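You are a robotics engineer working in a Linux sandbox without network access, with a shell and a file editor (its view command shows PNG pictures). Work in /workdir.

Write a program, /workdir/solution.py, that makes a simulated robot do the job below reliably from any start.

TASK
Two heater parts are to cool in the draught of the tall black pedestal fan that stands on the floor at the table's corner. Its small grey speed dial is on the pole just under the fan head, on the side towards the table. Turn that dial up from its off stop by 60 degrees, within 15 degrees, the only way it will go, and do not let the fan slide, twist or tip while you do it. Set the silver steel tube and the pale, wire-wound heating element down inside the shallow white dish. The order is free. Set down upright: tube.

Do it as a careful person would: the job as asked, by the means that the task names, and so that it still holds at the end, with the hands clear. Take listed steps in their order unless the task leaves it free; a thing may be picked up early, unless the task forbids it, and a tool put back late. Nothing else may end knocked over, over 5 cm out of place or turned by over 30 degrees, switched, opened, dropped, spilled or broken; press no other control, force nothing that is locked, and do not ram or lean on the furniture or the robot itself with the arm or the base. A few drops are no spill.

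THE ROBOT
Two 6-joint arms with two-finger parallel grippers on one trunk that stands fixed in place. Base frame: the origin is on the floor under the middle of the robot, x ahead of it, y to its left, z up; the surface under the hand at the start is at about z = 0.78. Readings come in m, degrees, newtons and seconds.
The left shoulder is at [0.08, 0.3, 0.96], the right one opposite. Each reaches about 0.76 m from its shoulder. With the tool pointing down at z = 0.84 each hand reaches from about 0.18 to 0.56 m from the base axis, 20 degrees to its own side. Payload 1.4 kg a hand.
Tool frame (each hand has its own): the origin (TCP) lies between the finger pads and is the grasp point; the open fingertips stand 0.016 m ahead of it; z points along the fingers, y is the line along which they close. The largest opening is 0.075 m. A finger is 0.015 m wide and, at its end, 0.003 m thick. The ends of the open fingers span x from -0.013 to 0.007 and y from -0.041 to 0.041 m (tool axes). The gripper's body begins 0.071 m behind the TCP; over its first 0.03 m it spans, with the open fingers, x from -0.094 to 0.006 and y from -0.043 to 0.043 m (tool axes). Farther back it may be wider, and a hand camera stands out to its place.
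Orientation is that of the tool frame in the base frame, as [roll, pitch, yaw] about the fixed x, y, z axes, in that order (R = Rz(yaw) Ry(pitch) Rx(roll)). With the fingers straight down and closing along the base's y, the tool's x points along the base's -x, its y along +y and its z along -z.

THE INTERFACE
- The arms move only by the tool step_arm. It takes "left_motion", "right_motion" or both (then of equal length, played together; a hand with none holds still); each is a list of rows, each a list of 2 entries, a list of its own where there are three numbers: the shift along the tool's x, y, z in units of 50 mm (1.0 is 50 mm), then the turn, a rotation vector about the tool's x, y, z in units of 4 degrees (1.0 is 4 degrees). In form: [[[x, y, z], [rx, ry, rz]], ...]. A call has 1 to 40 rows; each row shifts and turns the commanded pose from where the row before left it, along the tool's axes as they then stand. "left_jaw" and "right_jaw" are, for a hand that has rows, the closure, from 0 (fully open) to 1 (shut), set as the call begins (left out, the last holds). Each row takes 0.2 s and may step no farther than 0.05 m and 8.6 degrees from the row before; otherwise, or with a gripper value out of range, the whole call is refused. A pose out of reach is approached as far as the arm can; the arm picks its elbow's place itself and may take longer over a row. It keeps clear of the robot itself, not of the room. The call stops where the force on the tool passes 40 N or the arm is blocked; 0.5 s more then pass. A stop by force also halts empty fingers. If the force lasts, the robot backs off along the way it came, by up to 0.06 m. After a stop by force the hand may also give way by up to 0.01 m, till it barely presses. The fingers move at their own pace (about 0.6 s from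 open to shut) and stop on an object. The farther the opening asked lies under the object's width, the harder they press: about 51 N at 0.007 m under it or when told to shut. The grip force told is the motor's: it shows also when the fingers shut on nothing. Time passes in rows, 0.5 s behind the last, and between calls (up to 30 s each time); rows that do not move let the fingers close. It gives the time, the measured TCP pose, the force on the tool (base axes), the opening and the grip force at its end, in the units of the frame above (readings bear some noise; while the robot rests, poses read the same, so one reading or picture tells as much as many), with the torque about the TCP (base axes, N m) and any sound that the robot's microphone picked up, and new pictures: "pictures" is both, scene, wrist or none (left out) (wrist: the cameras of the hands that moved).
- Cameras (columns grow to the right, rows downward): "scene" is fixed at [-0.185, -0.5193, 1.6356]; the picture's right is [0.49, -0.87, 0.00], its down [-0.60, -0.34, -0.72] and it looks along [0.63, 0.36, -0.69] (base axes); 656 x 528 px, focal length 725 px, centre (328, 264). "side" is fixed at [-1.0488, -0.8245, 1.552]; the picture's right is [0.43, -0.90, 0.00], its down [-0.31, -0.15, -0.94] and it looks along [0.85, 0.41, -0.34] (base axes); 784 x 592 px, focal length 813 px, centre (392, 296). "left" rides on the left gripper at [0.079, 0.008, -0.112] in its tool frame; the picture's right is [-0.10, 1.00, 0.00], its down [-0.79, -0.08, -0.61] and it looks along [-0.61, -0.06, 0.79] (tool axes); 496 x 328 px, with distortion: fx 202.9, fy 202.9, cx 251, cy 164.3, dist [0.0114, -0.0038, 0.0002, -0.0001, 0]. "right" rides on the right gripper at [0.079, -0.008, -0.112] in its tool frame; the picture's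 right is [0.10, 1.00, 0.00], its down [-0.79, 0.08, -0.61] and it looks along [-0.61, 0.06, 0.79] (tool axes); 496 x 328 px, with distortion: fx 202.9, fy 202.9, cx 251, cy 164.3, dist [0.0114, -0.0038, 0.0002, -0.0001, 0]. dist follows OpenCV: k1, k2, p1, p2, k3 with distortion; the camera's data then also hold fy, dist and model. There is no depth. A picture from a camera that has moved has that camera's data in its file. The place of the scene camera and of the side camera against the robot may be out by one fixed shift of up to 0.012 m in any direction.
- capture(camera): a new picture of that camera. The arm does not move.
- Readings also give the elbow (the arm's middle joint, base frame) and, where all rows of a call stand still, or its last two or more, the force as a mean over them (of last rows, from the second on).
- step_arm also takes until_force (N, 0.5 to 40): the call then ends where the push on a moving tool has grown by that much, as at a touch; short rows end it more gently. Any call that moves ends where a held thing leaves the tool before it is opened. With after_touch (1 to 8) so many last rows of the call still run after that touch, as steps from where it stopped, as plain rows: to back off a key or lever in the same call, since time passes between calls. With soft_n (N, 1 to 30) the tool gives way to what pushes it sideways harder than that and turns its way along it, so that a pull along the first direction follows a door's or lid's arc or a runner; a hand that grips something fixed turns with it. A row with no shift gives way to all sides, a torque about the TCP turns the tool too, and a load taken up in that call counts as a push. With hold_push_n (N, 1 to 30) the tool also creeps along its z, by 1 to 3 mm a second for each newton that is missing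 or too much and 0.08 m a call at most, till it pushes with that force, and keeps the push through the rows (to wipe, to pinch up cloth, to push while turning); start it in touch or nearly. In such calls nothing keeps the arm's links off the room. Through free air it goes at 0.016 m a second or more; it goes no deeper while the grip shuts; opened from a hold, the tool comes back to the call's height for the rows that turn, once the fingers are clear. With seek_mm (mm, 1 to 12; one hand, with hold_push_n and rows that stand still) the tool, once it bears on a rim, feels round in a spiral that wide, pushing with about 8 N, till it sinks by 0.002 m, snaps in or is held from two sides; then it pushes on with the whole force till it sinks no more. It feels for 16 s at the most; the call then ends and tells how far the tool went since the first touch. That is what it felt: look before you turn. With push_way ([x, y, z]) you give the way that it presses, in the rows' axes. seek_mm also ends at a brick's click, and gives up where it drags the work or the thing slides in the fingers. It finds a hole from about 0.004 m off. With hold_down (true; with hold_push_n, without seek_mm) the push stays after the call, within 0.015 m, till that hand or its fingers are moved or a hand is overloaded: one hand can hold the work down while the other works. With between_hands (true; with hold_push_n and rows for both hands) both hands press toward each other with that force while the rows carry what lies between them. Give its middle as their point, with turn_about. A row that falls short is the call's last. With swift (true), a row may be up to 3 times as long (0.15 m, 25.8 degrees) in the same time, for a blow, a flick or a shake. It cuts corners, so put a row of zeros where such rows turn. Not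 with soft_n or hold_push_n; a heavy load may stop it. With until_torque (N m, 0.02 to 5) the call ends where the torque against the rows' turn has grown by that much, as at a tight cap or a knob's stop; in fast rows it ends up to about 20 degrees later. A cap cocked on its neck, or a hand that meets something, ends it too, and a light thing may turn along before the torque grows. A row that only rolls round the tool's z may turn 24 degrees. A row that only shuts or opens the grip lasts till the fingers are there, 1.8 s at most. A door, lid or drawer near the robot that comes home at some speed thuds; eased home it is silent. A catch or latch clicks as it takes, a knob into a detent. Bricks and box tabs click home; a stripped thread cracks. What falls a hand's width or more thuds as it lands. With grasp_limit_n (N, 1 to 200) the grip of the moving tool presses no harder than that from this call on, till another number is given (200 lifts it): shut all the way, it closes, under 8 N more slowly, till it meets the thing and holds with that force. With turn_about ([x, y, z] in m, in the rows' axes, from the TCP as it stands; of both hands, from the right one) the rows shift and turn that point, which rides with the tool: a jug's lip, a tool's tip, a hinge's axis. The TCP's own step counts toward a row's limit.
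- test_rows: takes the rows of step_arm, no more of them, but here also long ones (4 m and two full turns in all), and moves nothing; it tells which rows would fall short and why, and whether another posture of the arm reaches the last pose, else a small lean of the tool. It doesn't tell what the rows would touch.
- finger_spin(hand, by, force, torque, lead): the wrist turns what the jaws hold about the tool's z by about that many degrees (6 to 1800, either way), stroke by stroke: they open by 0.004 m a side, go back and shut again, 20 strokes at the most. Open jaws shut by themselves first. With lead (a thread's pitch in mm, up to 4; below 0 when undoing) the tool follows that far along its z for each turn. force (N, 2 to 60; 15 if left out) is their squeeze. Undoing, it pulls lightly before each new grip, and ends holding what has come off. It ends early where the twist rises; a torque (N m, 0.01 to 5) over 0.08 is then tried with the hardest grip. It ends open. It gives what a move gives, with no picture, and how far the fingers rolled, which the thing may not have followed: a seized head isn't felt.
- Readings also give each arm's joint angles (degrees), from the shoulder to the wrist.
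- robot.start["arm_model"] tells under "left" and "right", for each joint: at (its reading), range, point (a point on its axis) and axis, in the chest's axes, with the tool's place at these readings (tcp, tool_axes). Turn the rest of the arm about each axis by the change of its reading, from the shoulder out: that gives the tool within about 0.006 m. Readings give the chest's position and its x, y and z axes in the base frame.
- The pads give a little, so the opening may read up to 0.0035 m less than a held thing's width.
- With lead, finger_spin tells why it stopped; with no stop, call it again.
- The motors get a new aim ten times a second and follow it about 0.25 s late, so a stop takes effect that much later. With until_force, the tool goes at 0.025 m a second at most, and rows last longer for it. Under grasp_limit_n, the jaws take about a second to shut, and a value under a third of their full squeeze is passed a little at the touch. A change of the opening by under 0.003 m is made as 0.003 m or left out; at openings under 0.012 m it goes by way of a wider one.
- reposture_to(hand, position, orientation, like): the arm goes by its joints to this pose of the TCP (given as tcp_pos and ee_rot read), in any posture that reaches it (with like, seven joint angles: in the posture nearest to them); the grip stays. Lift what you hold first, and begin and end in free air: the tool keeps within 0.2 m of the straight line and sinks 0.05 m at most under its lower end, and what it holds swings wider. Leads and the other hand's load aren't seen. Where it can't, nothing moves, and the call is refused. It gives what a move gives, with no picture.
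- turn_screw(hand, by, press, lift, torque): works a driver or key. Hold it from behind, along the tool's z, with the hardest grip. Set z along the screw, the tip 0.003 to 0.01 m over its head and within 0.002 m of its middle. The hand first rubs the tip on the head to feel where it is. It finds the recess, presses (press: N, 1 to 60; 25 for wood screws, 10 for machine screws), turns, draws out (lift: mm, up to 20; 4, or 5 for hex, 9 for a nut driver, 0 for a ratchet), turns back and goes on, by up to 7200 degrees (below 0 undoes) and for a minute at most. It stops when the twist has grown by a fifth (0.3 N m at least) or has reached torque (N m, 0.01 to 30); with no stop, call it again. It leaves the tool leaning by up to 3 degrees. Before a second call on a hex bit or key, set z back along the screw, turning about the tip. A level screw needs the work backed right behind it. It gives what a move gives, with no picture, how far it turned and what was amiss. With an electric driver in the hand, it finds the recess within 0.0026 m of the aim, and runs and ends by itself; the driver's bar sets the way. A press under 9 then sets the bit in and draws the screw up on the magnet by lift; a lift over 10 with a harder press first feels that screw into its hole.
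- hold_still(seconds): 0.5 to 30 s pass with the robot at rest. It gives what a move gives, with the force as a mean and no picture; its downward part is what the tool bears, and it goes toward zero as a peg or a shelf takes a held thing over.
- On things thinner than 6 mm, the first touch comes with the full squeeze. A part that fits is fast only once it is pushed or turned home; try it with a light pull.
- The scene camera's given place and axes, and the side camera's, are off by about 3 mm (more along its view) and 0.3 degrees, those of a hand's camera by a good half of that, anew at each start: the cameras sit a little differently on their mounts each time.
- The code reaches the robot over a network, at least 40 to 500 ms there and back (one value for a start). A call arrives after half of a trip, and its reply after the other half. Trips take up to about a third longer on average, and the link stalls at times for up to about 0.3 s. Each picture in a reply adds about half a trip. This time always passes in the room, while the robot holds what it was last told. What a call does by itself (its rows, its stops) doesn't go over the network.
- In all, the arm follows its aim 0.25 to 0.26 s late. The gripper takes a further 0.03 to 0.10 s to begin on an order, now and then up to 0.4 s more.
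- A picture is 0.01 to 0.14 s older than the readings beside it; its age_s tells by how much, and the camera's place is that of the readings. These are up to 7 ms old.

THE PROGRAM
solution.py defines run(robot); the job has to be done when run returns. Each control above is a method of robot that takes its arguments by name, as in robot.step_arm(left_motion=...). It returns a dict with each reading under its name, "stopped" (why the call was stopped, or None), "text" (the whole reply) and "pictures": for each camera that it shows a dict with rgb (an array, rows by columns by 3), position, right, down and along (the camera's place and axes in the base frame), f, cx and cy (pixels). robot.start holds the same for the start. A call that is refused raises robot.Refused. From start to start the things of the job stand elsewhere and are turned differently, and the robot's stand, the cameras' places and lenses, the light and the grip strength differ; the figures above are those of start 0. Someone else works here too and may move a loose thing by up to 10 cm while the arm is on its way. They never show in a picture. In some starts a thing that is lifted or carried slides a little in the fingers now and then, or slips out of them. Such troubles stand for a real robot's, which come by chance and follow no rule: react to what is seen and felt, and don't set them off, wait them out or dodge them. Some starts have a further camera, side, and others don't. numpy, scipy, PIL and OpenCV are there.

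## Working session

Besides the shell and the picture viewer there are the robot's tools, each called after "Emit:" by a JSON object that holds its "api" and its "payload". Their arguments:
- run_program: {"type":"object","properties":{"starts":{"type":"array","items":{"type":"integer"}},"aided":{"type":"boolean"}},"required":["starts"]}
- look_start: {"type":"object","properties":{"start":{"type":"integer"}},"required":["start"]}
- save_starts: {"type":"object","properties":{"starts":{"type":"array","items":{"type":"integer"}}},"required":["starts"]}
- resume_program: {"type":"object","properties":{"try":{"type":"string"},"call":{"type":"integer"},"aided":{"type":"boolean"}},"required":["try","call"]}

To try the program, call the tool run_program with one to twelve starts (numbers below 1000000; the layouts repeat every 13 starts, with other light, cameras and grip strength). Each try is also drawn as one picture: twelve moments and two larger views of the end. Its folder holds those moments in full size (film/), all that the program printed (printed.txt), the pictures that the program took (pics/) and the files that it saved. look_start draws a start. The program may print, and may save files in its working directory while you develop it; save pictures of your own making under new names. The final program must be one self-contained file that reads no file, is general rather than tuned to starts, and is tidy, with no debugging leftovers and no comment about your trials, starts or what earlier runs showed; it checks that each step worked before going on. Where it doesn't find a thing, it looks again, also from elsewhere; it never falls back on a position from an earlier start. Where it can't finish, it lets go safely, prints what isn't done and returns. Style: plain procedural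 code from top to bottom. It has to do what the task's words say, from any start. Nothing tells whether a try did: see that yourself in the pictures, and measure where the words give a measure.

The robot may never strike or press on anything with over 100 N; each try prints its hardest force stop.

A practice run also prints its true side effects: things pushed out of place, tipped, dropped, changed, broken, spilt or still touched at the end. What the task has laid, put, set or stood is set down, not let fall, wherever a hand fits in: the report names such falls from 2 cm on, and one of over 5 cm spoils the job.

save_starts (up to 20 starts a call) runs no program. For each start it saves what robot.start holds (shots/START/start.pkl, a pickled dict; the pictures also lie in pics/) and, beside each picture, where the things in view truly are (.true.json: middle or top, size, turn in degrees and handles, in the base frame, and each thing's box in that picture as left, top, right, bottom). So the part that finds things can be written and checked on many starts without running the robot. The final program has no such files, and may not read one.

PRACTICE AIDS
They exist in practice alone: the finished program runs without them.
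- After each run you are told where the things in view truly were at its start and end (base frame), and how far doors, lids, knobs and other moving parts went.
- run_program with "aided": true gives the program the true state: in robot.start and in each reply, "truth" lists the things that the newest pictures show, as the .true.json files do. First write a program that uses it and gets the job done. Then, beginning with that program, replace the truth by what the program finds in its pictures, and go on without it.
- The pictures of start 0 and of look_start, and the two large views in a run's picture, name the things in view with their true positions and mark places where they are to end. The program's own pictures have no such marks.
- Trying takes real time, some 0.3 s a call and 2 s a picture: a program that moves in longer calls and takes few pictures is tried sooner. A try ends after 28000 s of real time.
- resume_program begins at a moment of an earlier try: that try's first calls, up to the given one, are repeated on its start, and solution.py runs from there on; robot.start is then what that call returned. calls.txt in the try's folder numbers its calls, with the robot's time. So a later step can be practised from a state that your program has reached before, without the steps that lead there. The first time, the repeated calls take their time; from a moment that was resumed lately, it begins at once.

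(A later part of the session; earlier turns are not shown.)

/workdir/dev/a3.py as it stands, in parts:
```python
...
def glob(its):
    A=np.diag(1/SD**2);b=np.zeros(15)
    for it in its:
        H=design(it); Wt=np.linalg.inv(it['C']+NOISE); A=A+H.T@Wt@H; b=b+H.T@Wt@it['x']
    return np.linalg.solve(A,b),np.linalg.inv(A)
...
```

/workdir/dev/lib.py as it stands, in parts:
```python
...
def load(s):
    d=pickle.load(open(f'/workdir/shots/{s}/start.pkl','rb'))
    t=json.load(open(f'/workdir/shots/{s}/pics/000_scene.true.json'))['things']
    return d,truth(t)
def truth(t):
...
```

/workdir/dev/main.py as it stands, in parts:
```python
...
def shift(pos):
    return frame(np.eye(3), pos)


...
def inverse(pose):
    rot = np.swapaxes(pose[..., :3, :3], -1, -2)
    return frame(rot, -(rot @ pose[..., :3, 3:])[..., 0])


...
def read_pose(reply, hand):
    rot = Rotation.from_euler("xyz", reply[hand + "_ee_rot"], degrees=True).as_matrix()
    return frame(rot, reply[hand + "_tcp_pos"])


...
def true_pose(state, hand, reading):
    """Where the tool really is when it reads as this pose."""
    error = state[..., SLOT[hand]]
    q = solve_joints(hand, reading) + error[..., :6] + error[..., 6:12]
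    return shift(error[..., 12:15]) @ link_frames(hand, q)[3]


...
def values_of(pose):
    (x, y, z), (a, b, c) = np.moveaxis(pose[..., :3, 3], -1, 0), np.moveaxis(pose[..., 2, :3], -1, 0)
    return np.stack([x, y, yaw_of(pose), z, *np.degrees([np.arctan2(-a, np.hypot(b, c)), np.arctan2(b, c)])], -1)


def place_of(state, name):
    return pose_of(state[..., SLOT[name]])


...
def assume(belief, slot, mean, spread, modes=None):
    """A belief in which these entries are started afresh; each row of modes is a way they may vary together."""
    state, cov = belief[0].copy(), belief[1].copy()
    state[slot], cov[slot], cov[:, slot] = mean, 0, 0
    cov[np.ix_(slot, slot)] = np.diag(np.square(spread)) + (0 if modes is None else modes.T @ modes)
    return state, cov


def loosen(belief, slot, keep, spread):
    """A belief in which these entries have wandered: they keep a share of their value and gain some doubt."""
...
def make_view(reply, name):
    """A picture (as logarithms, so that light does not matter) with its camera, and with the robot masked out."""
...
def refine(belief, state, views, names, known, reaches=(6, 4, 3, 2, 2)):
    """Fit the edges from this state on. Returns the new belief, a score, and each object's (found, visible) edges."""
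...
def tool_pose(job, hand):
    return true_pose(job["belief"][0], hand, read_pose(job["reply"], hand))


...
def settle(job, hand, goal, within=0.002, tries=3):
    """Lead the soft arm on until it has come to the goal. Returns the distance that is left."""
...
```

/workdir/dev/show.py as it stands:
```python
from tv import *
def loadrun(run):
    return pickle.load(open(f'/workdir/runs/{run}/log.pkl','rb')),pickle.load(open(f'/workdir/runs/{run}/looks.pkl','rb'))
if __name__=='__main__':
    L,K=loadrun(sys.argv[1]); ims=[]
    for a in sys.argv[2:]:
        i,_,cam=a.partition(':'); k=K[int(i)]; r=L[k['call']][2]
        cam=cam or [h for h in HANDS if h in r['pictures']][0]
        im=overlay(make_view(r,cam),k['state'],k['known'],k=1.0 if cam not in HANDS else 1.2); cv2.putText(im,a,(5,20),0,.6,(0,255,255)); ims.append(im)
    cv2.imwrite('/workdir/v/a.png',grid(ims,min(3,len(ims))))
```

```bash
cd /workdir/dev; python - <<'E'
from show import *
L,K=loadrun('011_start3')
for i in range(78,92):
    n,k,r=L[i]
    print(i,r['t'],{a:(len(v) if 'motion' in a else v) for a,v in k.items()},r['right_tcp_pos'],r['right_joint angles'],r['left_tcp_pos'],r['stopped'])
    print('    ',[l for l in r['text'].split('\n') if not l.startswith(('left','right_','chest','t:'))])
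print(place_of(K[-1]['state'],'fan')[:3,3], K[-1]['known'])
E
ls /workdir/runs/011_start3/film
```

```text
78 353.3 {'right_motion': 1, 'pictures': 'both'} [0.6345, -0.3327, 0.9391] [8.7, 53.1, 0.0, 50.3, 54.0, 119.1, -94.8] [0.2985, 0.3089, 1.1313] None
     ["right joints allow a turn about the tool's z of: [30.0, -20.0]", 'hardest press of base, trunk or arm so far: 39 N', 'stops so far: 6, the hardest at 62 N']
79 357.3 {'right_motion': 5} [0.6196, -0.3329, 0.9502] [9.3, 55.0, 0.0, 43.4, 61.2, 121.3, -78.9] [0.2985, 0.3089, 1.1313] None
     ["right joints allow a turn about the tool's z of: [20.0, -30.0]", 'hardest press of base, trunk or arm so far: 39 N', 'stops so far: 6, the hardest at 62 N']
80 358.2 {'right_motion': 1, 'pictures': 'both'} [0.6196, -0.3329, 0.9502] [9.3, 55.0, 0.0, 43.4, 61.2, 121.3, -78.9] [0.2985, 0.3089, 1.1313] None
     ["right joints allow a turn about the tool's z of: [20.0, -30.0]", 'hardest press of base, trunk or arm so far: 39 N', 'stops so far: 6, the hardest at 62 N']
81 361.6 {'right_motion': 1, 'right_jaw': 0.41333333333333333} [0.619, -0.3326, 0.9498] [9.4, 55.1, 0.0, 43.3, 61.4, 121.3, -78.6] [0.2985, 0.3089, 1.1313] None
     ["right joints allow a turn about the tool's z of: [20.0, -30.0]", 'hardest press of base, trunk or arm so far: 39 N', 'stops so far: 6, the hardest at 62 N']
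82 369.4 {'right_motion': 34} [0.4544, -0.0441, 1.5554] [41.6, 43.8, 0.0, 0.7, -14.0, 100.9, -65.5] [0.2985, 0.3091, 1.1313] None
     ["right joints allow a turn about the tool's z of: [170.0, -50.0]", 'hardest press of base, trunk or arm so far: 39 N', 'stops so far: 6, the hardest at 62 N']
83 376.9 {'right_motion': 34} [0.5746, 0.1837, 0.8713] [47.4, 117.9, 0.0, 3.5, -62.2, 93.2, -73.3] [0.2986, 0.3086, 1.1312] None
     ["right joints allow a turn about the tool's z of: [180.0, -50.0]", 'hardest press of base, trunk or arm so far: 39 N', 'stops so far: 6, the hardest at 62 N']
84 378.2 {'right_motion': 23} [0.5734, 0.1898, 0.872] [46.7, 117.5, 0.0, 4.2, -62.7, 88.8, -70.5] [0.2985, 0.3088, 1.1312] stopped in row 3 (right hand): the force on the tool passed its limit at 40 N (the readings are from after the stop); the commanded pose is now the measured one
     ["right joints allow a turn about the tool's z of: [0.0, 0.0]", 'hardest press of base, trunk or arm so far: 39 N', 'stops so far: 7, the hardest at 62 N', 'stopped in row 3 (right hand): the force on the tool passed its limit at 40 N (the readings are from after the stop); the commanded pose is now the measured one']
85 379.3 {'right_motion': 21} [0.5726, 0.1927, 0.8625] [46.9, 116.9, 0.0, 6.3, -62.7, 88.9, -71.8] [0.2985, 0.3088, 1.1312] None
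     ['right hand out of reach, approached as far as the arm can: row 1 (row 1: joint 2 at its end (1 is at the shoulder); short by 0.007 m and 1.0 degrees)', "right joints allow a turn about the tool's z of: [0.0, 0.0]", 'hardest press of base, trunk or arm so far: 39 N', 'stops so far: 7, the hardest at 62 N']
86 380.7 {'right_motion': 27} [0.5589, 0.2152, 0.8578] [49.8, 117.4, 0.0, 3.3, -56.5, 92.3, -73.9] [0.2985, 0.309, 1.1312] None
     ["right hand out of reach, approached as far as the arm can: row 2 (row 2: the arm would meet the robot's body; short by 0.013 m and 1.0 degrees)", "right joints allow a turn about the tool's z of: [0.0, 0.0]", 'hardest press of base, trunk or arm so far: 39 N', 'stops so far: 7, the hardest at 62 N']
87 381.9 {'right_motion': 17} [0.5569, 0.2161, 0.8601] [50.0, 117.3, 0.0, 3.6, -57.2, 92.4, -74.2] [0.2985, 0.3089, 1.1312] None
     ['right hand out of reach, approached as far as the arm can: row 1 (row 1: joint 2, 3 at its end (1 is at the shoulder); short by 0.011 m and 1.0 degrees)', "right joints allow a turn about the tool's z of: [0.0, 0.0]", 'hardest press of base, trunk or arm so far: 39 N', 'stops so far: 7, the hardest at 62 N']
88 383.0 {'right_motion': 19} [0.5553, 0.2188, 0.8576] [50.2, 117.4, 0.0, 3.2, -56.5, 92.2, -74.2] [0.2985, 0.3089, 1.1312] None
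     ['right hand out of reach, approached as far as the arm can: row 1 (row 1: joint 2, 3 at its end (1 is at the shoulder); short by 0.014 m and 2.0 degrees)', "right joints allow a turn about the tool's z of: [0.0, 0.0]", 'hardest press of base, trunk or arm so far: 39 N', 'stops so far: 7, the hardest at 62 N']
89 384.1 {'right_motion': 23} [0.5519, 0.2241, 0.8545] [50.7, 117.6, 0.0, 3.0, -55.4, 92.2, -74.4] [0.2985, 0.3089, 1.1312] None
     ['right hand out of reach, approached as far as the arm can: row 1 (row 1: joint 2, 3 at its end (1 is at the shoulder); short by 0.009 m and 1.0 degrees)', "right joints allow a turn about the tool's z of: [0.0, 0.0]", 'hardest press of base, trunk or arm so far: 39 N', 'stops so far: 7, the hardest at 62 N']
90 385.2 {'right_motion': 21} [0.5494, 0.2263, 0.8548] [51.0, 117.5, 0.0, 3.0, -55.4, 92.4, -74.1] [0.2985, 0.3089, 1.1312] None
     ["right hand out of reach, approached as far as the arm can: row 1 (row 1: the arm would meet the robot's body; short by 0.004 m and 1.0 degrees)", "right joints allow a turn about the tool's z of: [0.0, 0.0]", 'hardest press of base, trunk or arm so far: 39 N', 'stops so far: 7, the hardest at 62 N']
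91 386.3 {'right_motion': 23} [0.5481, 0.2277, 0.8544] [51.1, 117.5, 0.0, 3.0, -55.4, 92.3, -73.9] [0.2985, 0.3089, 1.1312] None
     ["right hand out of reach, approached as far as the arm can: row 1 (row 1: the arm would meet the robot's body; short by 0.015 m and 1.0 degrees)", "right joints allow a turn about the tool's z of: [0.0, 0.0]", 'hardest press of base, trunk or arm so far: 39 N', 'stops so far: 7, the hardest at 62 N']
[0.598 0.201 0.   ] ['bench', 'fan', 'element', 'dish']
00_0s.png
01_58s.png
02_82s.png
03_133s.png
04_163s.png
05_194s.png
06_213s.png
07_252s.png
08_292s.png
09_333s.png
10_358s.png
11_407s.png
```

```bash
cd /workdir/dev; python show.py 011_start20 9 10 10:scene 11 11:scene 11:side
```

```text
Traceback (most recent call last):
  File "/workdir/dev/show.py", line 9, in <module>
    im=overlay(make_view(r,cam),k['state'],k['known'],k=1.0 if cam not in HANDS else 1.2); cv2.putText(im,a,(5,20),0,.6,(0,255,255)); ims.append(im)
               ~~~~~~~~~^^^^^^^
  File "/workdir/dev/main.py", line 409, in make_view
    picture = reply["pictures"][name]
              ~~~~~~~~~~~~~~~~~^^^^^^
KeyError: 'side'
```

View /workdir/v/a.png

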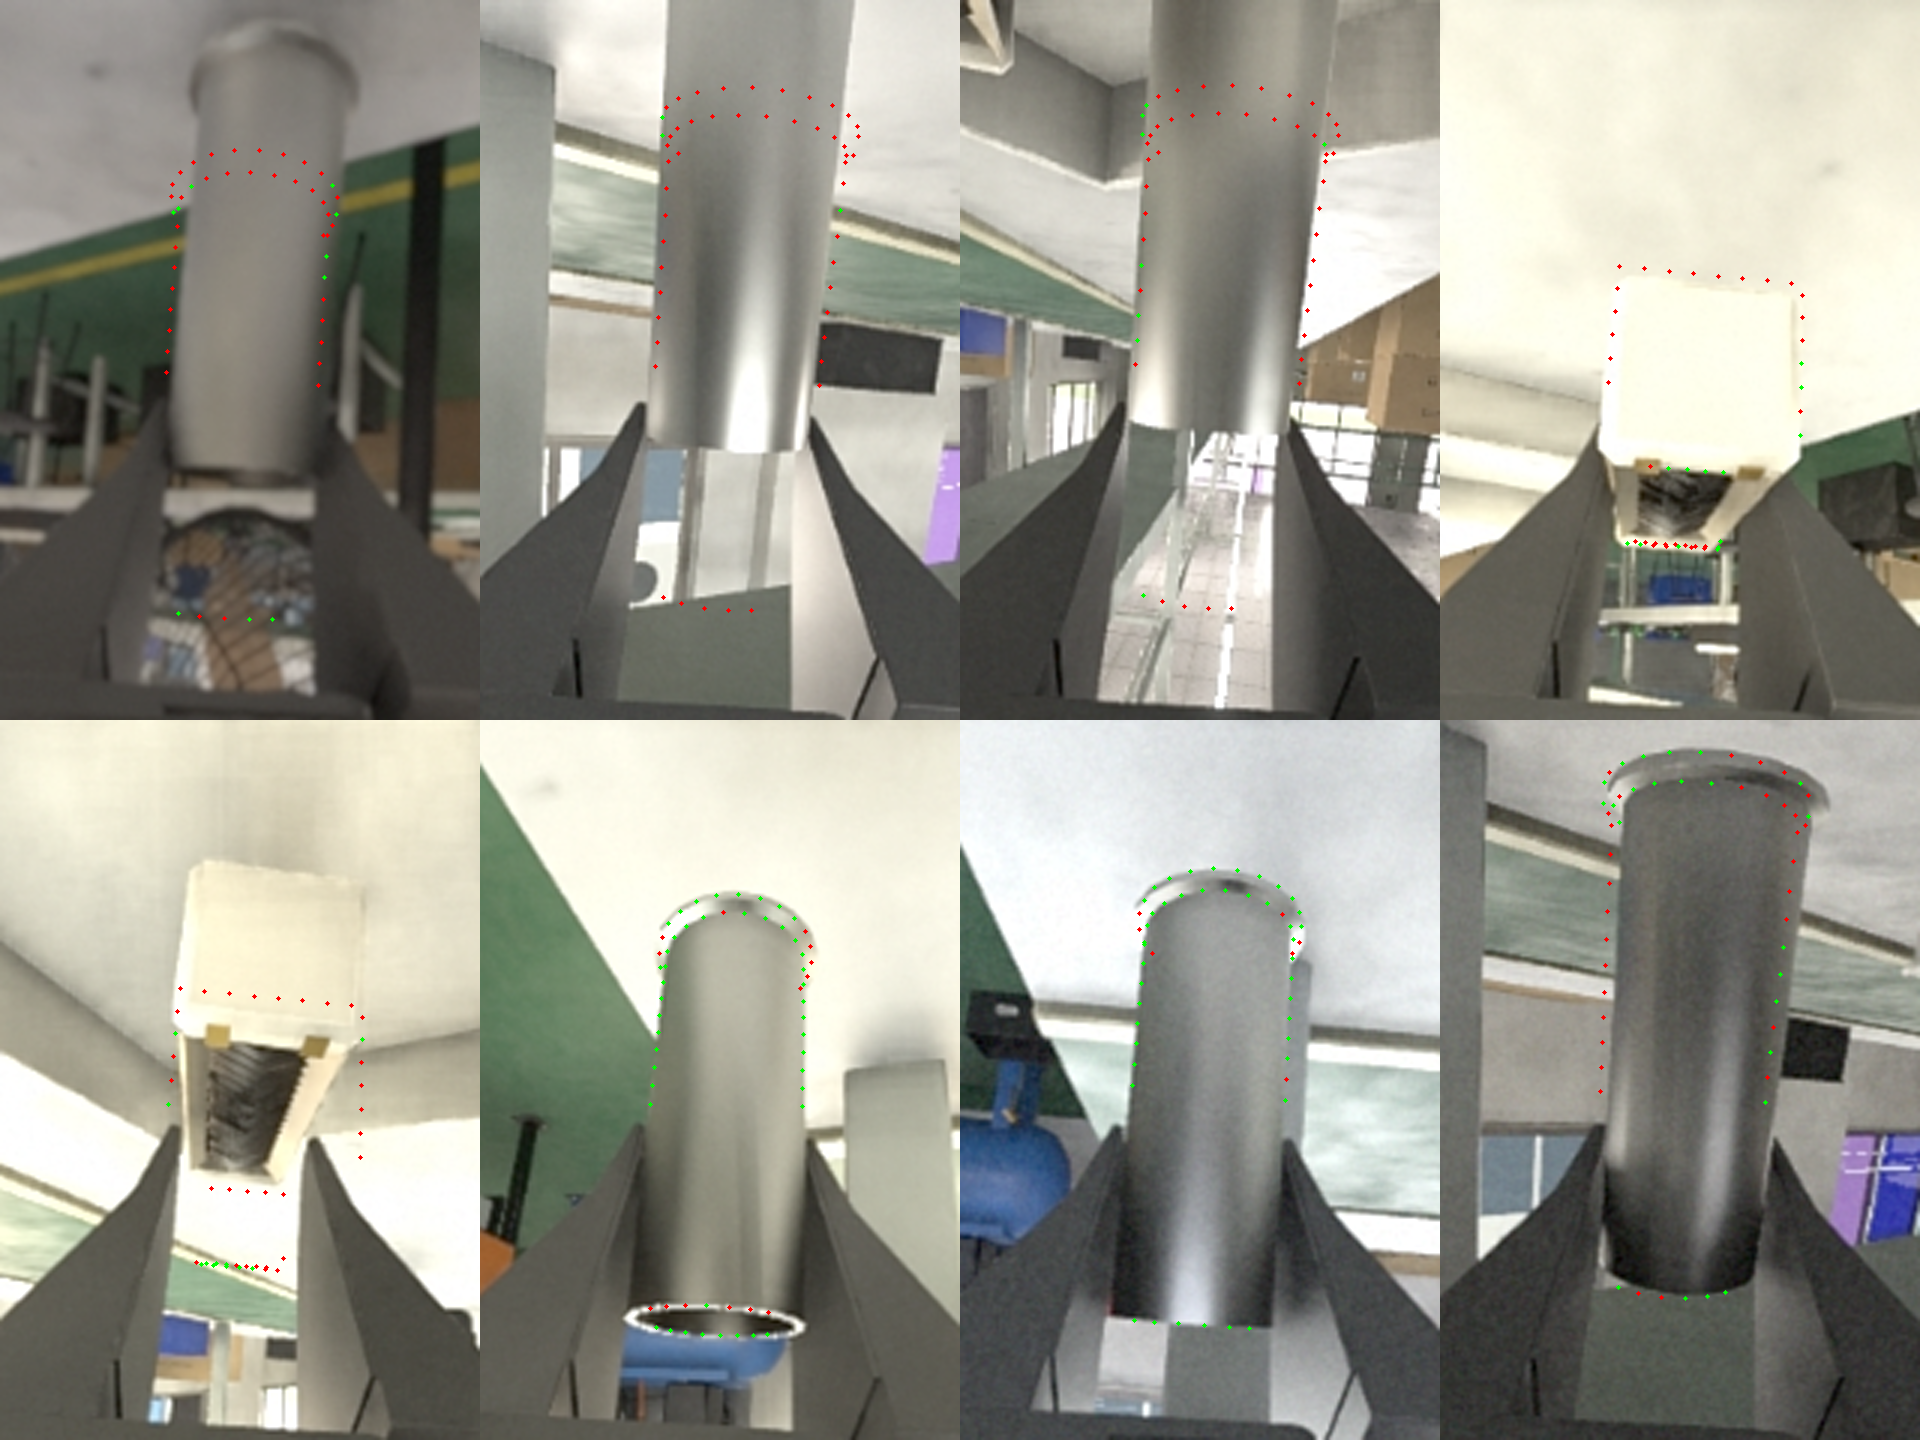

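```bash
cd /workdir/dev; python show.py 011_start20 9 10 10:scene 11 11:scene 8
```

```text
(no output)
```

View /workdir/v/a.png

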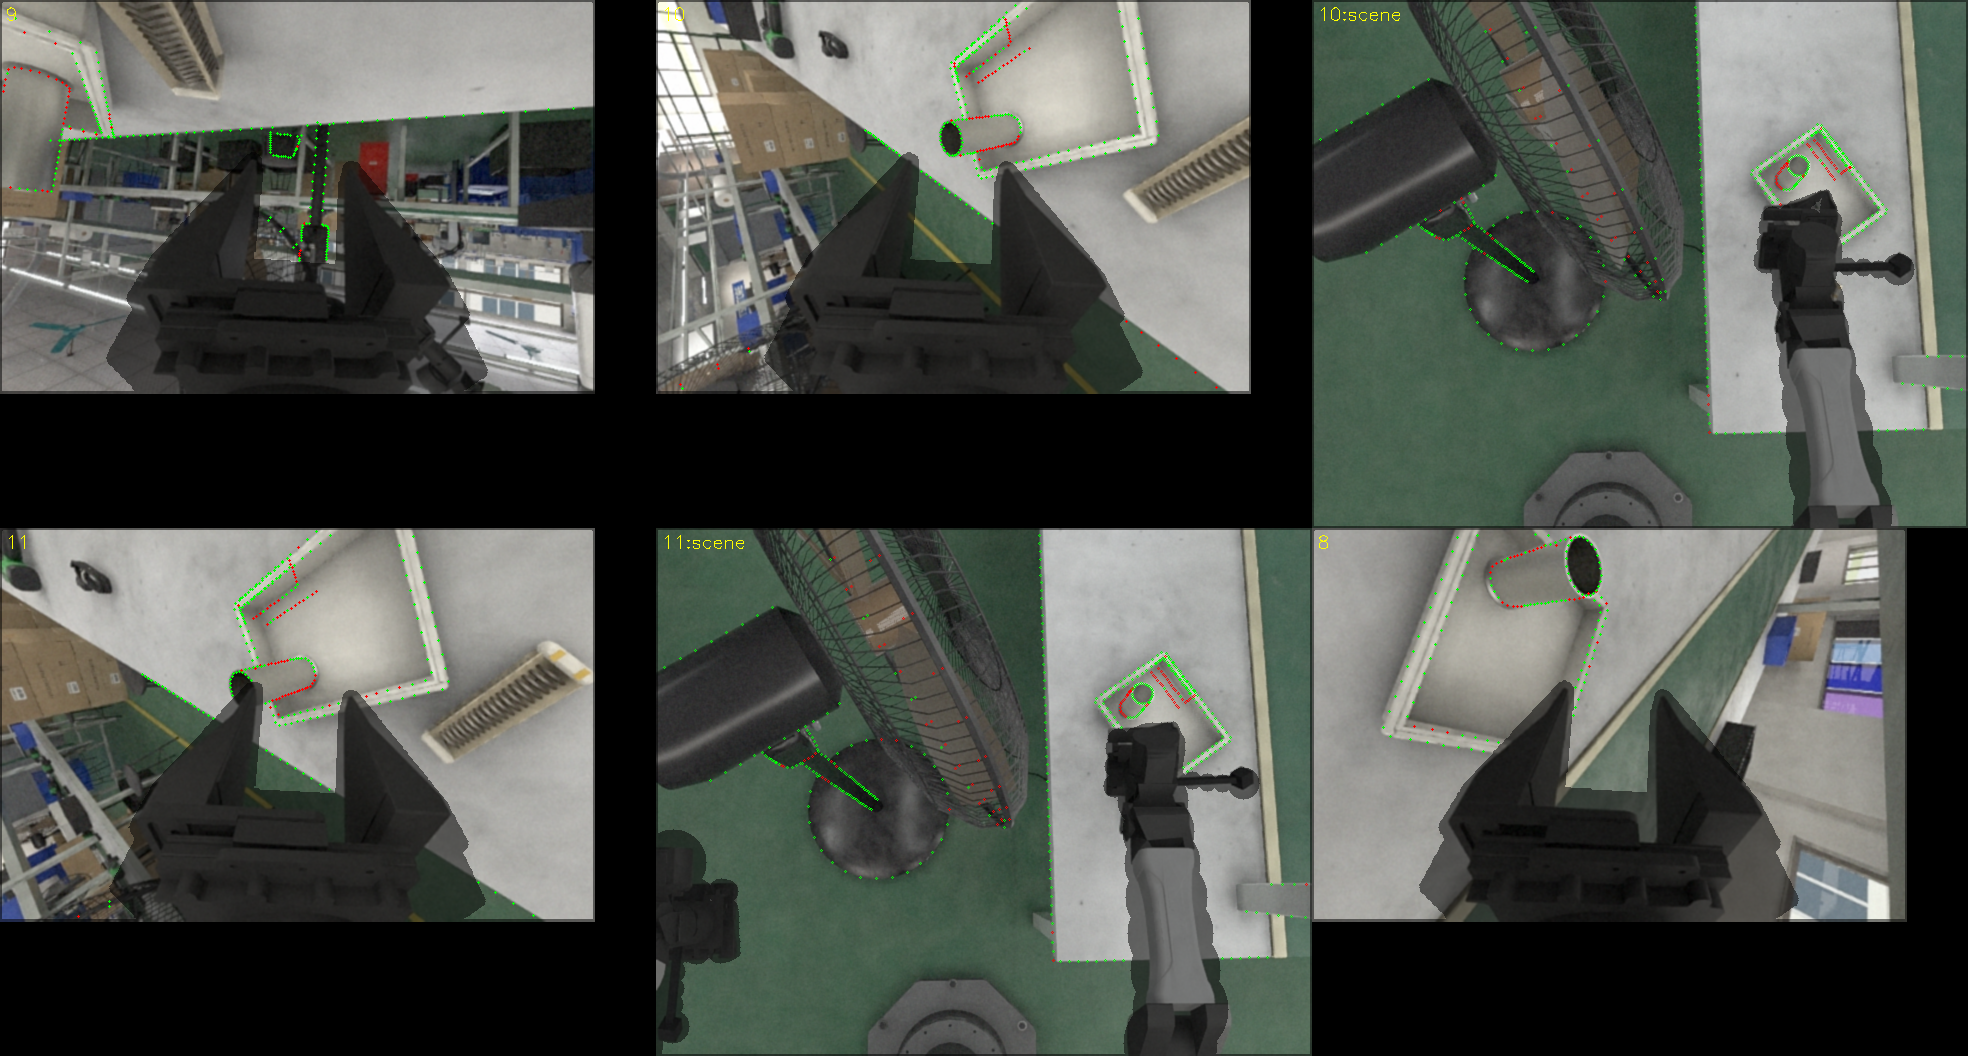

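```bash
cd /workdir/dev
cat > g6.py <<'E'
# 1-D drop profiles for all in-hand looks
from show import *
import glob
def profile(job,views,drops,spread):
    name,tool,(state,cov)=job['held'],tool_pose(job,'right'),job['belief']; out=[]
    for drop in drops:
        trial=assume((state,1e-6*cov),SLOT[name],values_of(shift(-drop*Z)@tool@inverse(job['grip'])),spread)
        for camera in ('scene','side'): trial=loosen(trial,SLOT[camera][3:],1,0.003)
        (st,_),sc,t=refine(trial,trial[0],views,[name],job['known'],(4,3,2,2))
        per=[refine((st,1e-8*trial[1]),st,[v],[name],job['known'],(2,))[2][name] for v in views]
        out.append((drop-(st-trial[0])[SLOT[name][3]],sc,*t[name],*np.ravel(per)))
    return np.array(out)
R=[]
for run in sys.argv[2:]:
    L,K=loadrun(run); first=None
    for i,k in enumerate(K):
        if not k['held']: first=None; continue
        r=L[k['call']][2]; job=dict(k['before']); job['reply']=r; name=k['held']
        if first is None:
            c=max(j for j in range(k['call']) if L[j][1].get('grasp_limit_n')); st=K[i-1]['state']
            tool0=true_pose(st,'right',read_pose(L[c][2],'right')); first=inverse(place_of(st,name))@tool0
            z0=(0.78+{'tube':.0475,'element':.0155}[name])-tool0[2,3]
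        job['grip']=first; T=truth(r['truth'])
        true=z0-(T[name]['centre'][2]-tool_pose(job,'right')[2,3])
        views=[make_view(r,c) for c in r['pictures']]; t0=time.time()
        P=profile(job,views,np.arange(-0.042,0.046,0.003),[0.0012,0.0012,1.5,0.0015,1,1])
        R.append((run,i,name,true,[v['name'] for v in views],P))
pickle.dump(R,open(sys.argv[1],'wb'))
E
(python g6.py /tmp/g6a.pkl 010_start{1,6} 011_start{10,11,12,13,14} & python g6.py /tmp/g6b.pkl 011_start{2,20,3,4,5,7,8} 009_start9; wait) 2>&1 | tail -5
cat > g7.py <<'E'
import pickle,numpy as np,sys
R=pickle.load(open('/tmp/g6a.pkl','rb'))+pickle.load(open('/tmp/g6b.pkl','rb'))
for base in (0.3,0.45):
  print('base',base); M=[]
  for run,i,name,true,cams,P in R:
    s=P[:,1]-(base-0.3)*P[:,3]; ok=np.abs(P[:,0]-true)<0.005
    g=s[ok].max(); j=np.argmax(np.where(ok,-99,s)); b=np.argmax(np.where(ok,s,-99)); M.append(g-s[j])
    if g-s[j]<4 or true>0.008: print(run[4:],i,name[:2],'true %.0f'%(true*1000),'est %.0f'%(P[b,0]*1000),'good %.0f'%g,P[b,4:].round(),'bad %.0f at %.0f'%(s[j],P[j,0]*1000),P[j,4:].round())
  print(np.percentile(M,[0,5,10,25,50]).round(1),cams)
E
python g7.py
```

```text
base 0.3
start1 7 el true 2 est 1 good 31 [55. 78.] bad 28 at -3 [49. 70.]
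start1 13 el true 2 est -0 good 6 [12. 21.] bad 6 at -42 [ 9. 10.]
start10 13 tu true 30 est 33 good 10 [15. 25. 24. 62.] bad 7 at 24 [15. 25. 24. 60.]
start10 14 tu true 31 est 27 good 15 [ 4. 13. 37. 61.] bad 8 at 24 [ 5. 14. 28. 60.]
start10 15 tu true 28 est 28 good 18 [ 6. 14. 37. 60.] bad 10 at 19 [ 4. 11. 30. 59.]
start11 6 el true 26 est 27 good 15 [ 0.  0. 39. 73.] bad 3 at -18 [ 0.  0.  9. 18.]
start11 7 el true 24 est 25 good 20 [ 0.  0. 47. 75.] bad 11 at 29 [ 0.  0. 37. 84.]
start12 8 tu true 3 est 2 good 12 [10. 12. 21. 50.] bad 8 at 9 [11. 13. 14. 39.]
start12 12 el true 17 est 13 good 23 [11. 15. 28. 33.] bad 12 at 10 [11. 15. 17. 31.]
start12 13 el true 17 est 17 good 22 [15. 18. 29. 47.] bad 17 at 27 [13. 15. 29. 66.]
start12 14 el true 16 est 16 good 21 [12. 16. 27. 37.] bad 18 at 24 [14. 17. 27. 55.]
start13 14 tu true 0 est -3 good 19 [25. 44. 17. 32.] bad 17 at 6 [26. 45. 15. 35.]
start13 15 tu true -1 est 0 good 18 [23. 44. 18. 33.] bad 17 at 6 [23. 47. 20. 37.]
start14 9 el true 2 est -2 good 5 [ 0.  0. 11. 20.] bad 5 at -6 [ 0.  0.  9. 14.]
start14 13 tu true -0 est 1 good 16 [10. 23. 32. 52.] bad 12 at -6 [ 7. 20. 28. 48.]
start14 15 tu true 1 est 0 good 18 [12. 18. 29. 51.] bad 16 at 21 [14. 26. 25. 50.]
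start2 7 el true 2 est 0 good 19 [ 0.  0. 42. 72.] bad 18 at -3 [ 0.  0. 46. 71.]
start20 6 tu true 3 est 1 good 16 [ 6.  6. 30. 55.] bad 12 at -3 [ 6.  6. 26. 54.]
start4 6 el true 1 est 0 good 9 [ 0.  0. 18. 28.] bad 6 at 6 [ 0.  0. 20. 45.]
start4 7 el true -0 est -2 good 9 [ 0.  0. 19. 28.] bad 9 at 9 [ 0.  0. 24. 49.]
start5 10 tu true 1 est -0 good 15 [14. 20. 22. 45.] bad 14 at 15 [18. 26. 15. 36.]
start5 16 el true 0 est -4 good 13 [22. 35.  6. 10.] bad 15 at 35 [22. 30. 14. 41.]
start7 7 el true 2 est -2 good 7 [ 0.  0. 12. 17.] bad 3 at -39 [ 4. 11.  6. 10.]
start7 11 tu true 32 est 33 good 16 [ 0.  0. 29. 34.] bad 15 at 24 [ 0.  0. 29. 38.]
start7 12 tu true 39 est 36 good 18 [ 4.  4. 27. 34.] bad 18 at 33 [ 5.  6. 27. 34.]
start7 13 tu true 34 est 35 good 18 [ 4.  5. 30. 34.] bad 18 at 26 [ 3.  4. 27. 34.]
start9 22 tu true -0 est 0 good 14 [29. 49.] bad 10 at -6 [26. 49.]
[-1.3  0.2  1.4  4.1  7.2] ['right']
base 0.45
start1 7 el true 2 est 1 good 19 [55. 78.] bad 18 at -3 [49. 70.]
start1 12 el true 0 est -0 good 6 [16. 24.] bad 4 at -42 [ 9. 11.]
start1 13 el true 2 est -0 good 2 [12. 21.] bad 4 at -42 [ 9. 10.]
start6 8 el true 0 est -0 good -4 [30. 71.] bad 0 at -36 [4. 9.]
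start6 9 el true 1 est -3 good -3 [31. 68.] bad 1 at -39 [ 6. 11.]
start6 10 el true 1 est -2 good -2 [32. 68.] bad 1 at -36 [ 6. 10.]
start10 13 tu true 30 est 33 good -3 [15. 25. 24. 62.] bad -4 at -27 [11. 16. 10. 34.]
start10 14 tu true 31 est 27 good 3 [ 4. 13. 37. 61.] bad -1 at 12 [ 3. 10. 28. 55.]
start10 15 tu true 28 est 28 good 7 [ 6. 14. 37. 60.] bad 0 at 3 [ 3.  9. 25. 51.]
start11 5 el true 1 est 2 good 11 [19. 21. 21. 43.] bad 7 at -24 [14. 20.  8. 13.]
start11 6 el true 26 est 27 good 4 [ 0.  0. 39. 73.] bad 1 at -27 [0. 0. 5. 7.]
start11 7 el true 24 est 25 good 9 [ 0.  0. 47. 75.] bad 2 at -15 [ 0.  0. 11. 19.]
start12 6 tu true 1 est 2 good 4 [ 5.  5. 25. 51.] bad 1 at 18 [ 0.  0. 16. 33.]
start12 8 tu true 3 est 2 good 2 [10. 12. 21. 50.] bad 1 at 9 [11. 13. 14. 39.]
start12 12 el true 17 est 13 good 16 [11. 15. 28. 33.] bad 5 at 6 [12. 16. 14. 29.]
start12 13 el true 17 est 17 good 13 [15. 18. 29. 47.] bad 6 at 0 [ 8.  9. 14. 25.]
start12 14 el true 16 est 16 good 13 [12. 16. 27. 37.] bad 9 at 8 [16. 18. 16. 29.]
start13 14 tu true 0 est -3 good 7 [25. 44. 17. 32.] bad 5 at 6 [26. 45. 15. 35.]
start13 15 tu true -1 est -5 good 5 [24. 45. 20. 37.] bad 4 at 6 [23. 47. 20. 37.]
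start14 9 el true 2 est -2 good 2 [ 0.  0. 11. 20.] bad 3 at -6 [ 0.  0.  9. 14.]
start14 13 tu true -0 est 1 good 5 [10. 23. 32. 52.] bad 2 at -6 [ 7. 20. 28. 48.]
start14 15 tu true 1 est 0 good 8 [12. 18. 29. 51.] bad 5 at 21 [14. 26. 25. 50.]
start2 5 el true 1 est 0 good 1 [ 0.  0. 36. 72.] bad 1 at -42 [0. 0. 3. 5.]
start2 6 el true 1 est 0 good 4 [ 0.  0. 38. 71.] bad 1 at -42 [0. 0. 3. 5.]
start2 7 el true 2 est 0 good 8 [ 0.  0. 42. 72.] bad 8 at -3 [ 0.  0. 46. 71.]
start20 5 tu true 1 est 1 good 7 [ 7.  7. 34. 56.] bad 6 at 33 [ 1.  5. 25. 34.]
start20 6 tu true 3 est 1 good 7 [ 6.  6. 30. 55.] bad 3 at -3 [ 6.  6. 26. 54.]
start4 6 el true 1 est 0 good 5 [ 0.  0. 18. 28.] bad 2 at -33 [0. 0. 4. 4.]
start4 7 el true -0 est -2 good 5 [ 0.  0. 19. 28.] bad 2 at 9 [ 0.  0. 24. 49.]
start5 10 tu true 1 est -0 good 6 [14. 20. 22. 45.] bad 5 at 15 [18. 26. 15. 36.]
start5 14 el true 1 est -0 good 12 [26. 37. 11. 16.] bad 8 at -27 [16. 28.  0.  4.]
start5 16 el true 0 est -4 good 7 [22. 35.  6. 10.] bad 5 at -37 [14. 29.  9. 11.]
start7 11 tu true 32 est 33 good 11 [ 0.  0. 29. 34.] bad 9 at 24 [ 0.  0. 29. 38.]
start7 12 tu true 39 est 36 good 12 [ 4.  4. 27. 34.] bad 12 at 33 [ 5.  6. 27. 34.]
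start7 13 tu true 34 est 35 good 13 [ 4.  5. 30. 34.] bad 12 at 26 [ 3.  4. 27. 34.]
start9 22 tu true -0 est 0 good 6 [29. 49.] bad 2 at -6 [26. 49.]
[-4.4 -0.7  0.7  2.8  6.1] ['right']
```

```bash
cd /workdir/dev; cat c1.py c2.py c3.py run10.sh build.py; ls
```

```text
from tv import *
def true_job(s):
    d,T=load(s); P=truth_places(T)
    class R: start=d
    job=start_job(R)
    for k in P: job['belief']=assume(job['belief'],SLOT[k],P[k],FRESH[k]); job['known'].append(k)
    return job
if __name__=='__main__':
  for s in map(int,sys.argv[1:]):
    job=true_job(s)
    for order in (PARTS,PARTS[::-1]):
        t=time.time(); c,w,ch=choose(job,'right',order)
        print(s,order[0][:2],'%.1fs cost %.2f worst %.2f'%(time.time()-t,c,w),(ch*[1,1000,1,1000,1000,1]).round().astype(int).tolist(),flush=True)
from c1 import *
main.debug=lambda *a,**k: print('   ',' '.join(x[:2]+'>'+y[:2] for x,y in a[1]),*a[2:4],flush=True)
for s in map(int,sys.argv[1:]):
    job=true_job(s); t=time.time(); r=plan_steps(job,'right',PARTS)
    print(s,'%.0fs'%(time.time()-t),r and ([x[:2]+'>'+y[:2] for x,y in r[0]],(r[1]*[70,30,180,70,50,180]).round().astype(int).tolist()),flush=True)
from show import *
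def labels(job,steps):
    L=[]
    for i,(n,g) in enumerate(steps):
        others=[o for o in job['known'] if o!=n]
        for st in ['put']+['take']*(not(i==0 and n==job['held'])):
            L+=[f'{i}{n[:2]}.{st}.{x}' for x in ['reach','body']+others]
        L+=[f'{i}{n[:2]}.apart.{o}' for o in others if o in THINGS and o!=g]+[f'{i}wall',f'{i}along']
    return L
def job_at(run,i):
    L,K=loadrun(run); k=K[i]; job=dict(k['before']); job['reply']=L[k['call']][2]; job['belief']=(k['state'],job['belief'][1]); job['known']=k['known']
    class R: start=L[0][2]
    job['robot']=R; return job
if __name__=='__main__':
    job=job_at('010_start5',3); print(job['belief'][0][SLOT['right']][:15])
    for steps in ([('element','bench'),('element','dish'),('tube','dish')],[('element','bench'),('tube','dish'),('element','dish')],[('element','bench'),('element','dish')]):
        for rounds in (50,150):
            c,w,ch=choose(job,'right',steps,rounds=rounds); S=strains(job,'right',steps,ch[None])[0]
            print('cost %.2f'%c,(ch*[70,30,180,70,50,180]).round().astype(int).tolist(),' '.join('%s %.2f'%(l,v) for l,v in zip(labels(job,steps),S) if v>.6),flush=True)
export OMP_NUM_THREADS=1 OPENBLAS_NUM_THREADS=1; (python t10.py $1 0 1 2 3 4 5 6 7 8 9 > /tmp/o1 2>&1 &  python t10.py $1 10 11 12 13 14 15 16 17 18 19 > /tmp/o2 2>&1; wait); cat /tmp/o1 /tmp/o2
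import glob
s='\n\n'.join(open(f).read().strip('\n')+'\n' for f in sorted(glob.glob('/workdir/src/p*.py')))
open('/workdir/dev/main.py','w').write(s)
__pycache__
a1.py
a10.py
a11.py
a2.py
a3.py
a4.py
a5.py
a6.py
a7.py
a8.py
a9.py
build.py
bundle.pkl
bundle.py
bundle2.pkl
bundle3.pkl
bundle3.py
bundle4.pkl
bundle4.py
c1.py
c2.py
c3.py
core.py
d1.py
d2.py
dialplan.py
err_002_start0.pkl
err_004_start0.pkl
errstudy.py
ex.py
g1.py
g2.py
g3.py
g5.py
g6.py
g7.py
harness.py
k1.py
l1.py
l2.py
l3.py
l4.py
l5.py
lag.py
lib.py
m1.py
m2.py
m3.py
main.py
ptr.pkl
run10.sh
s1.py
s2.py
show.py
t1.py
t10.py
t11.py
t2.py
t3.py
t4.py
t5.py
t6.py
t7.py
t8.py
t9.py
tv.py
v1.py
v2.py
v3.py
v4.py
vis.py
z1.py
z2.py
z3.py
```

```bash
cd /workdir/dev; python - <<'E'
from show import *
import glob,collections
C=collections.Counter()
for run in sorted(glob.glob('/workdir/runs/01[01]_*')):
    try: L=pickle.load(open(run+'/log.pkl','rb'))
    except Exception: continue
    if run.endswith('_start3'): continue
    q3=min(r['right_joint angles'][3] for n,k,r in L)
    print(run[-11:],'min q3',q3,[l for l in L[-1][2]['text'].split('\n') if 'hardest' in l])
    for i,(n,k,r) in enumerate(L[1:],1):
        for l in r['text'].split('\n'):
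            if not l.startswith(('left_','right_','chest','t:','right joints','left joints','hardest','stops so')) and l.strip():
                C[l[:60]]+=1
                if 'reach' in l: print('   ',i,len(k.get('right_motion',[])),round(r['t']-L[i-1][2]['t'],1),l[:200])
print(C); print(L[5][2].keys())
E
```

```text
/010_start0 min q3 47.4 []
/010_start1 min q3 29.9 []
/010_start5 min q3 28.1 []
/010_start6 min q3 22.7 []
011_start10 min q3 46.2 ['stops so far: 1, the hardest at 53 N']
011_start11 min q3 35.8 []
011_start12 min q3 34.8 []
011_start13 min q3 56.0 []
011_start14 min q3 31.9 []
/011_start2 min q3 49.0 []
011_start20 min q3 43.1 []
/011_start4 min q3 32.2 []
/011_start5 min q3 22.6 []
/011_start7 min q3 34.7 []
/011_start8 min q3 34.2 []
Counter({'heard: click': 15, 'stopped in row 2 (right hand): the force on the tool passed ': 1, 'stopped in row 10 (right hand): the arm was blocked; the com': 1})
dict_keys(['stopped', 'text', 't', 'left_tcp_pos', 'left_ee_rot', 'left_contact_force', 'left_ft_torque', 'left_width', 'left_finger_force', 'left_joint angles', 'left_elbow', 'right_tcp_pos', 'right_ee_rot', 'right_contact_force', 'right_ft_torque', 'right_width', 'right_finger_force', 'right_joint angles', 'right_elbow', "right joints allow a turn about the tool's z of", 'chest position', 'chest axes', 'truth', 'pictures'])
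```

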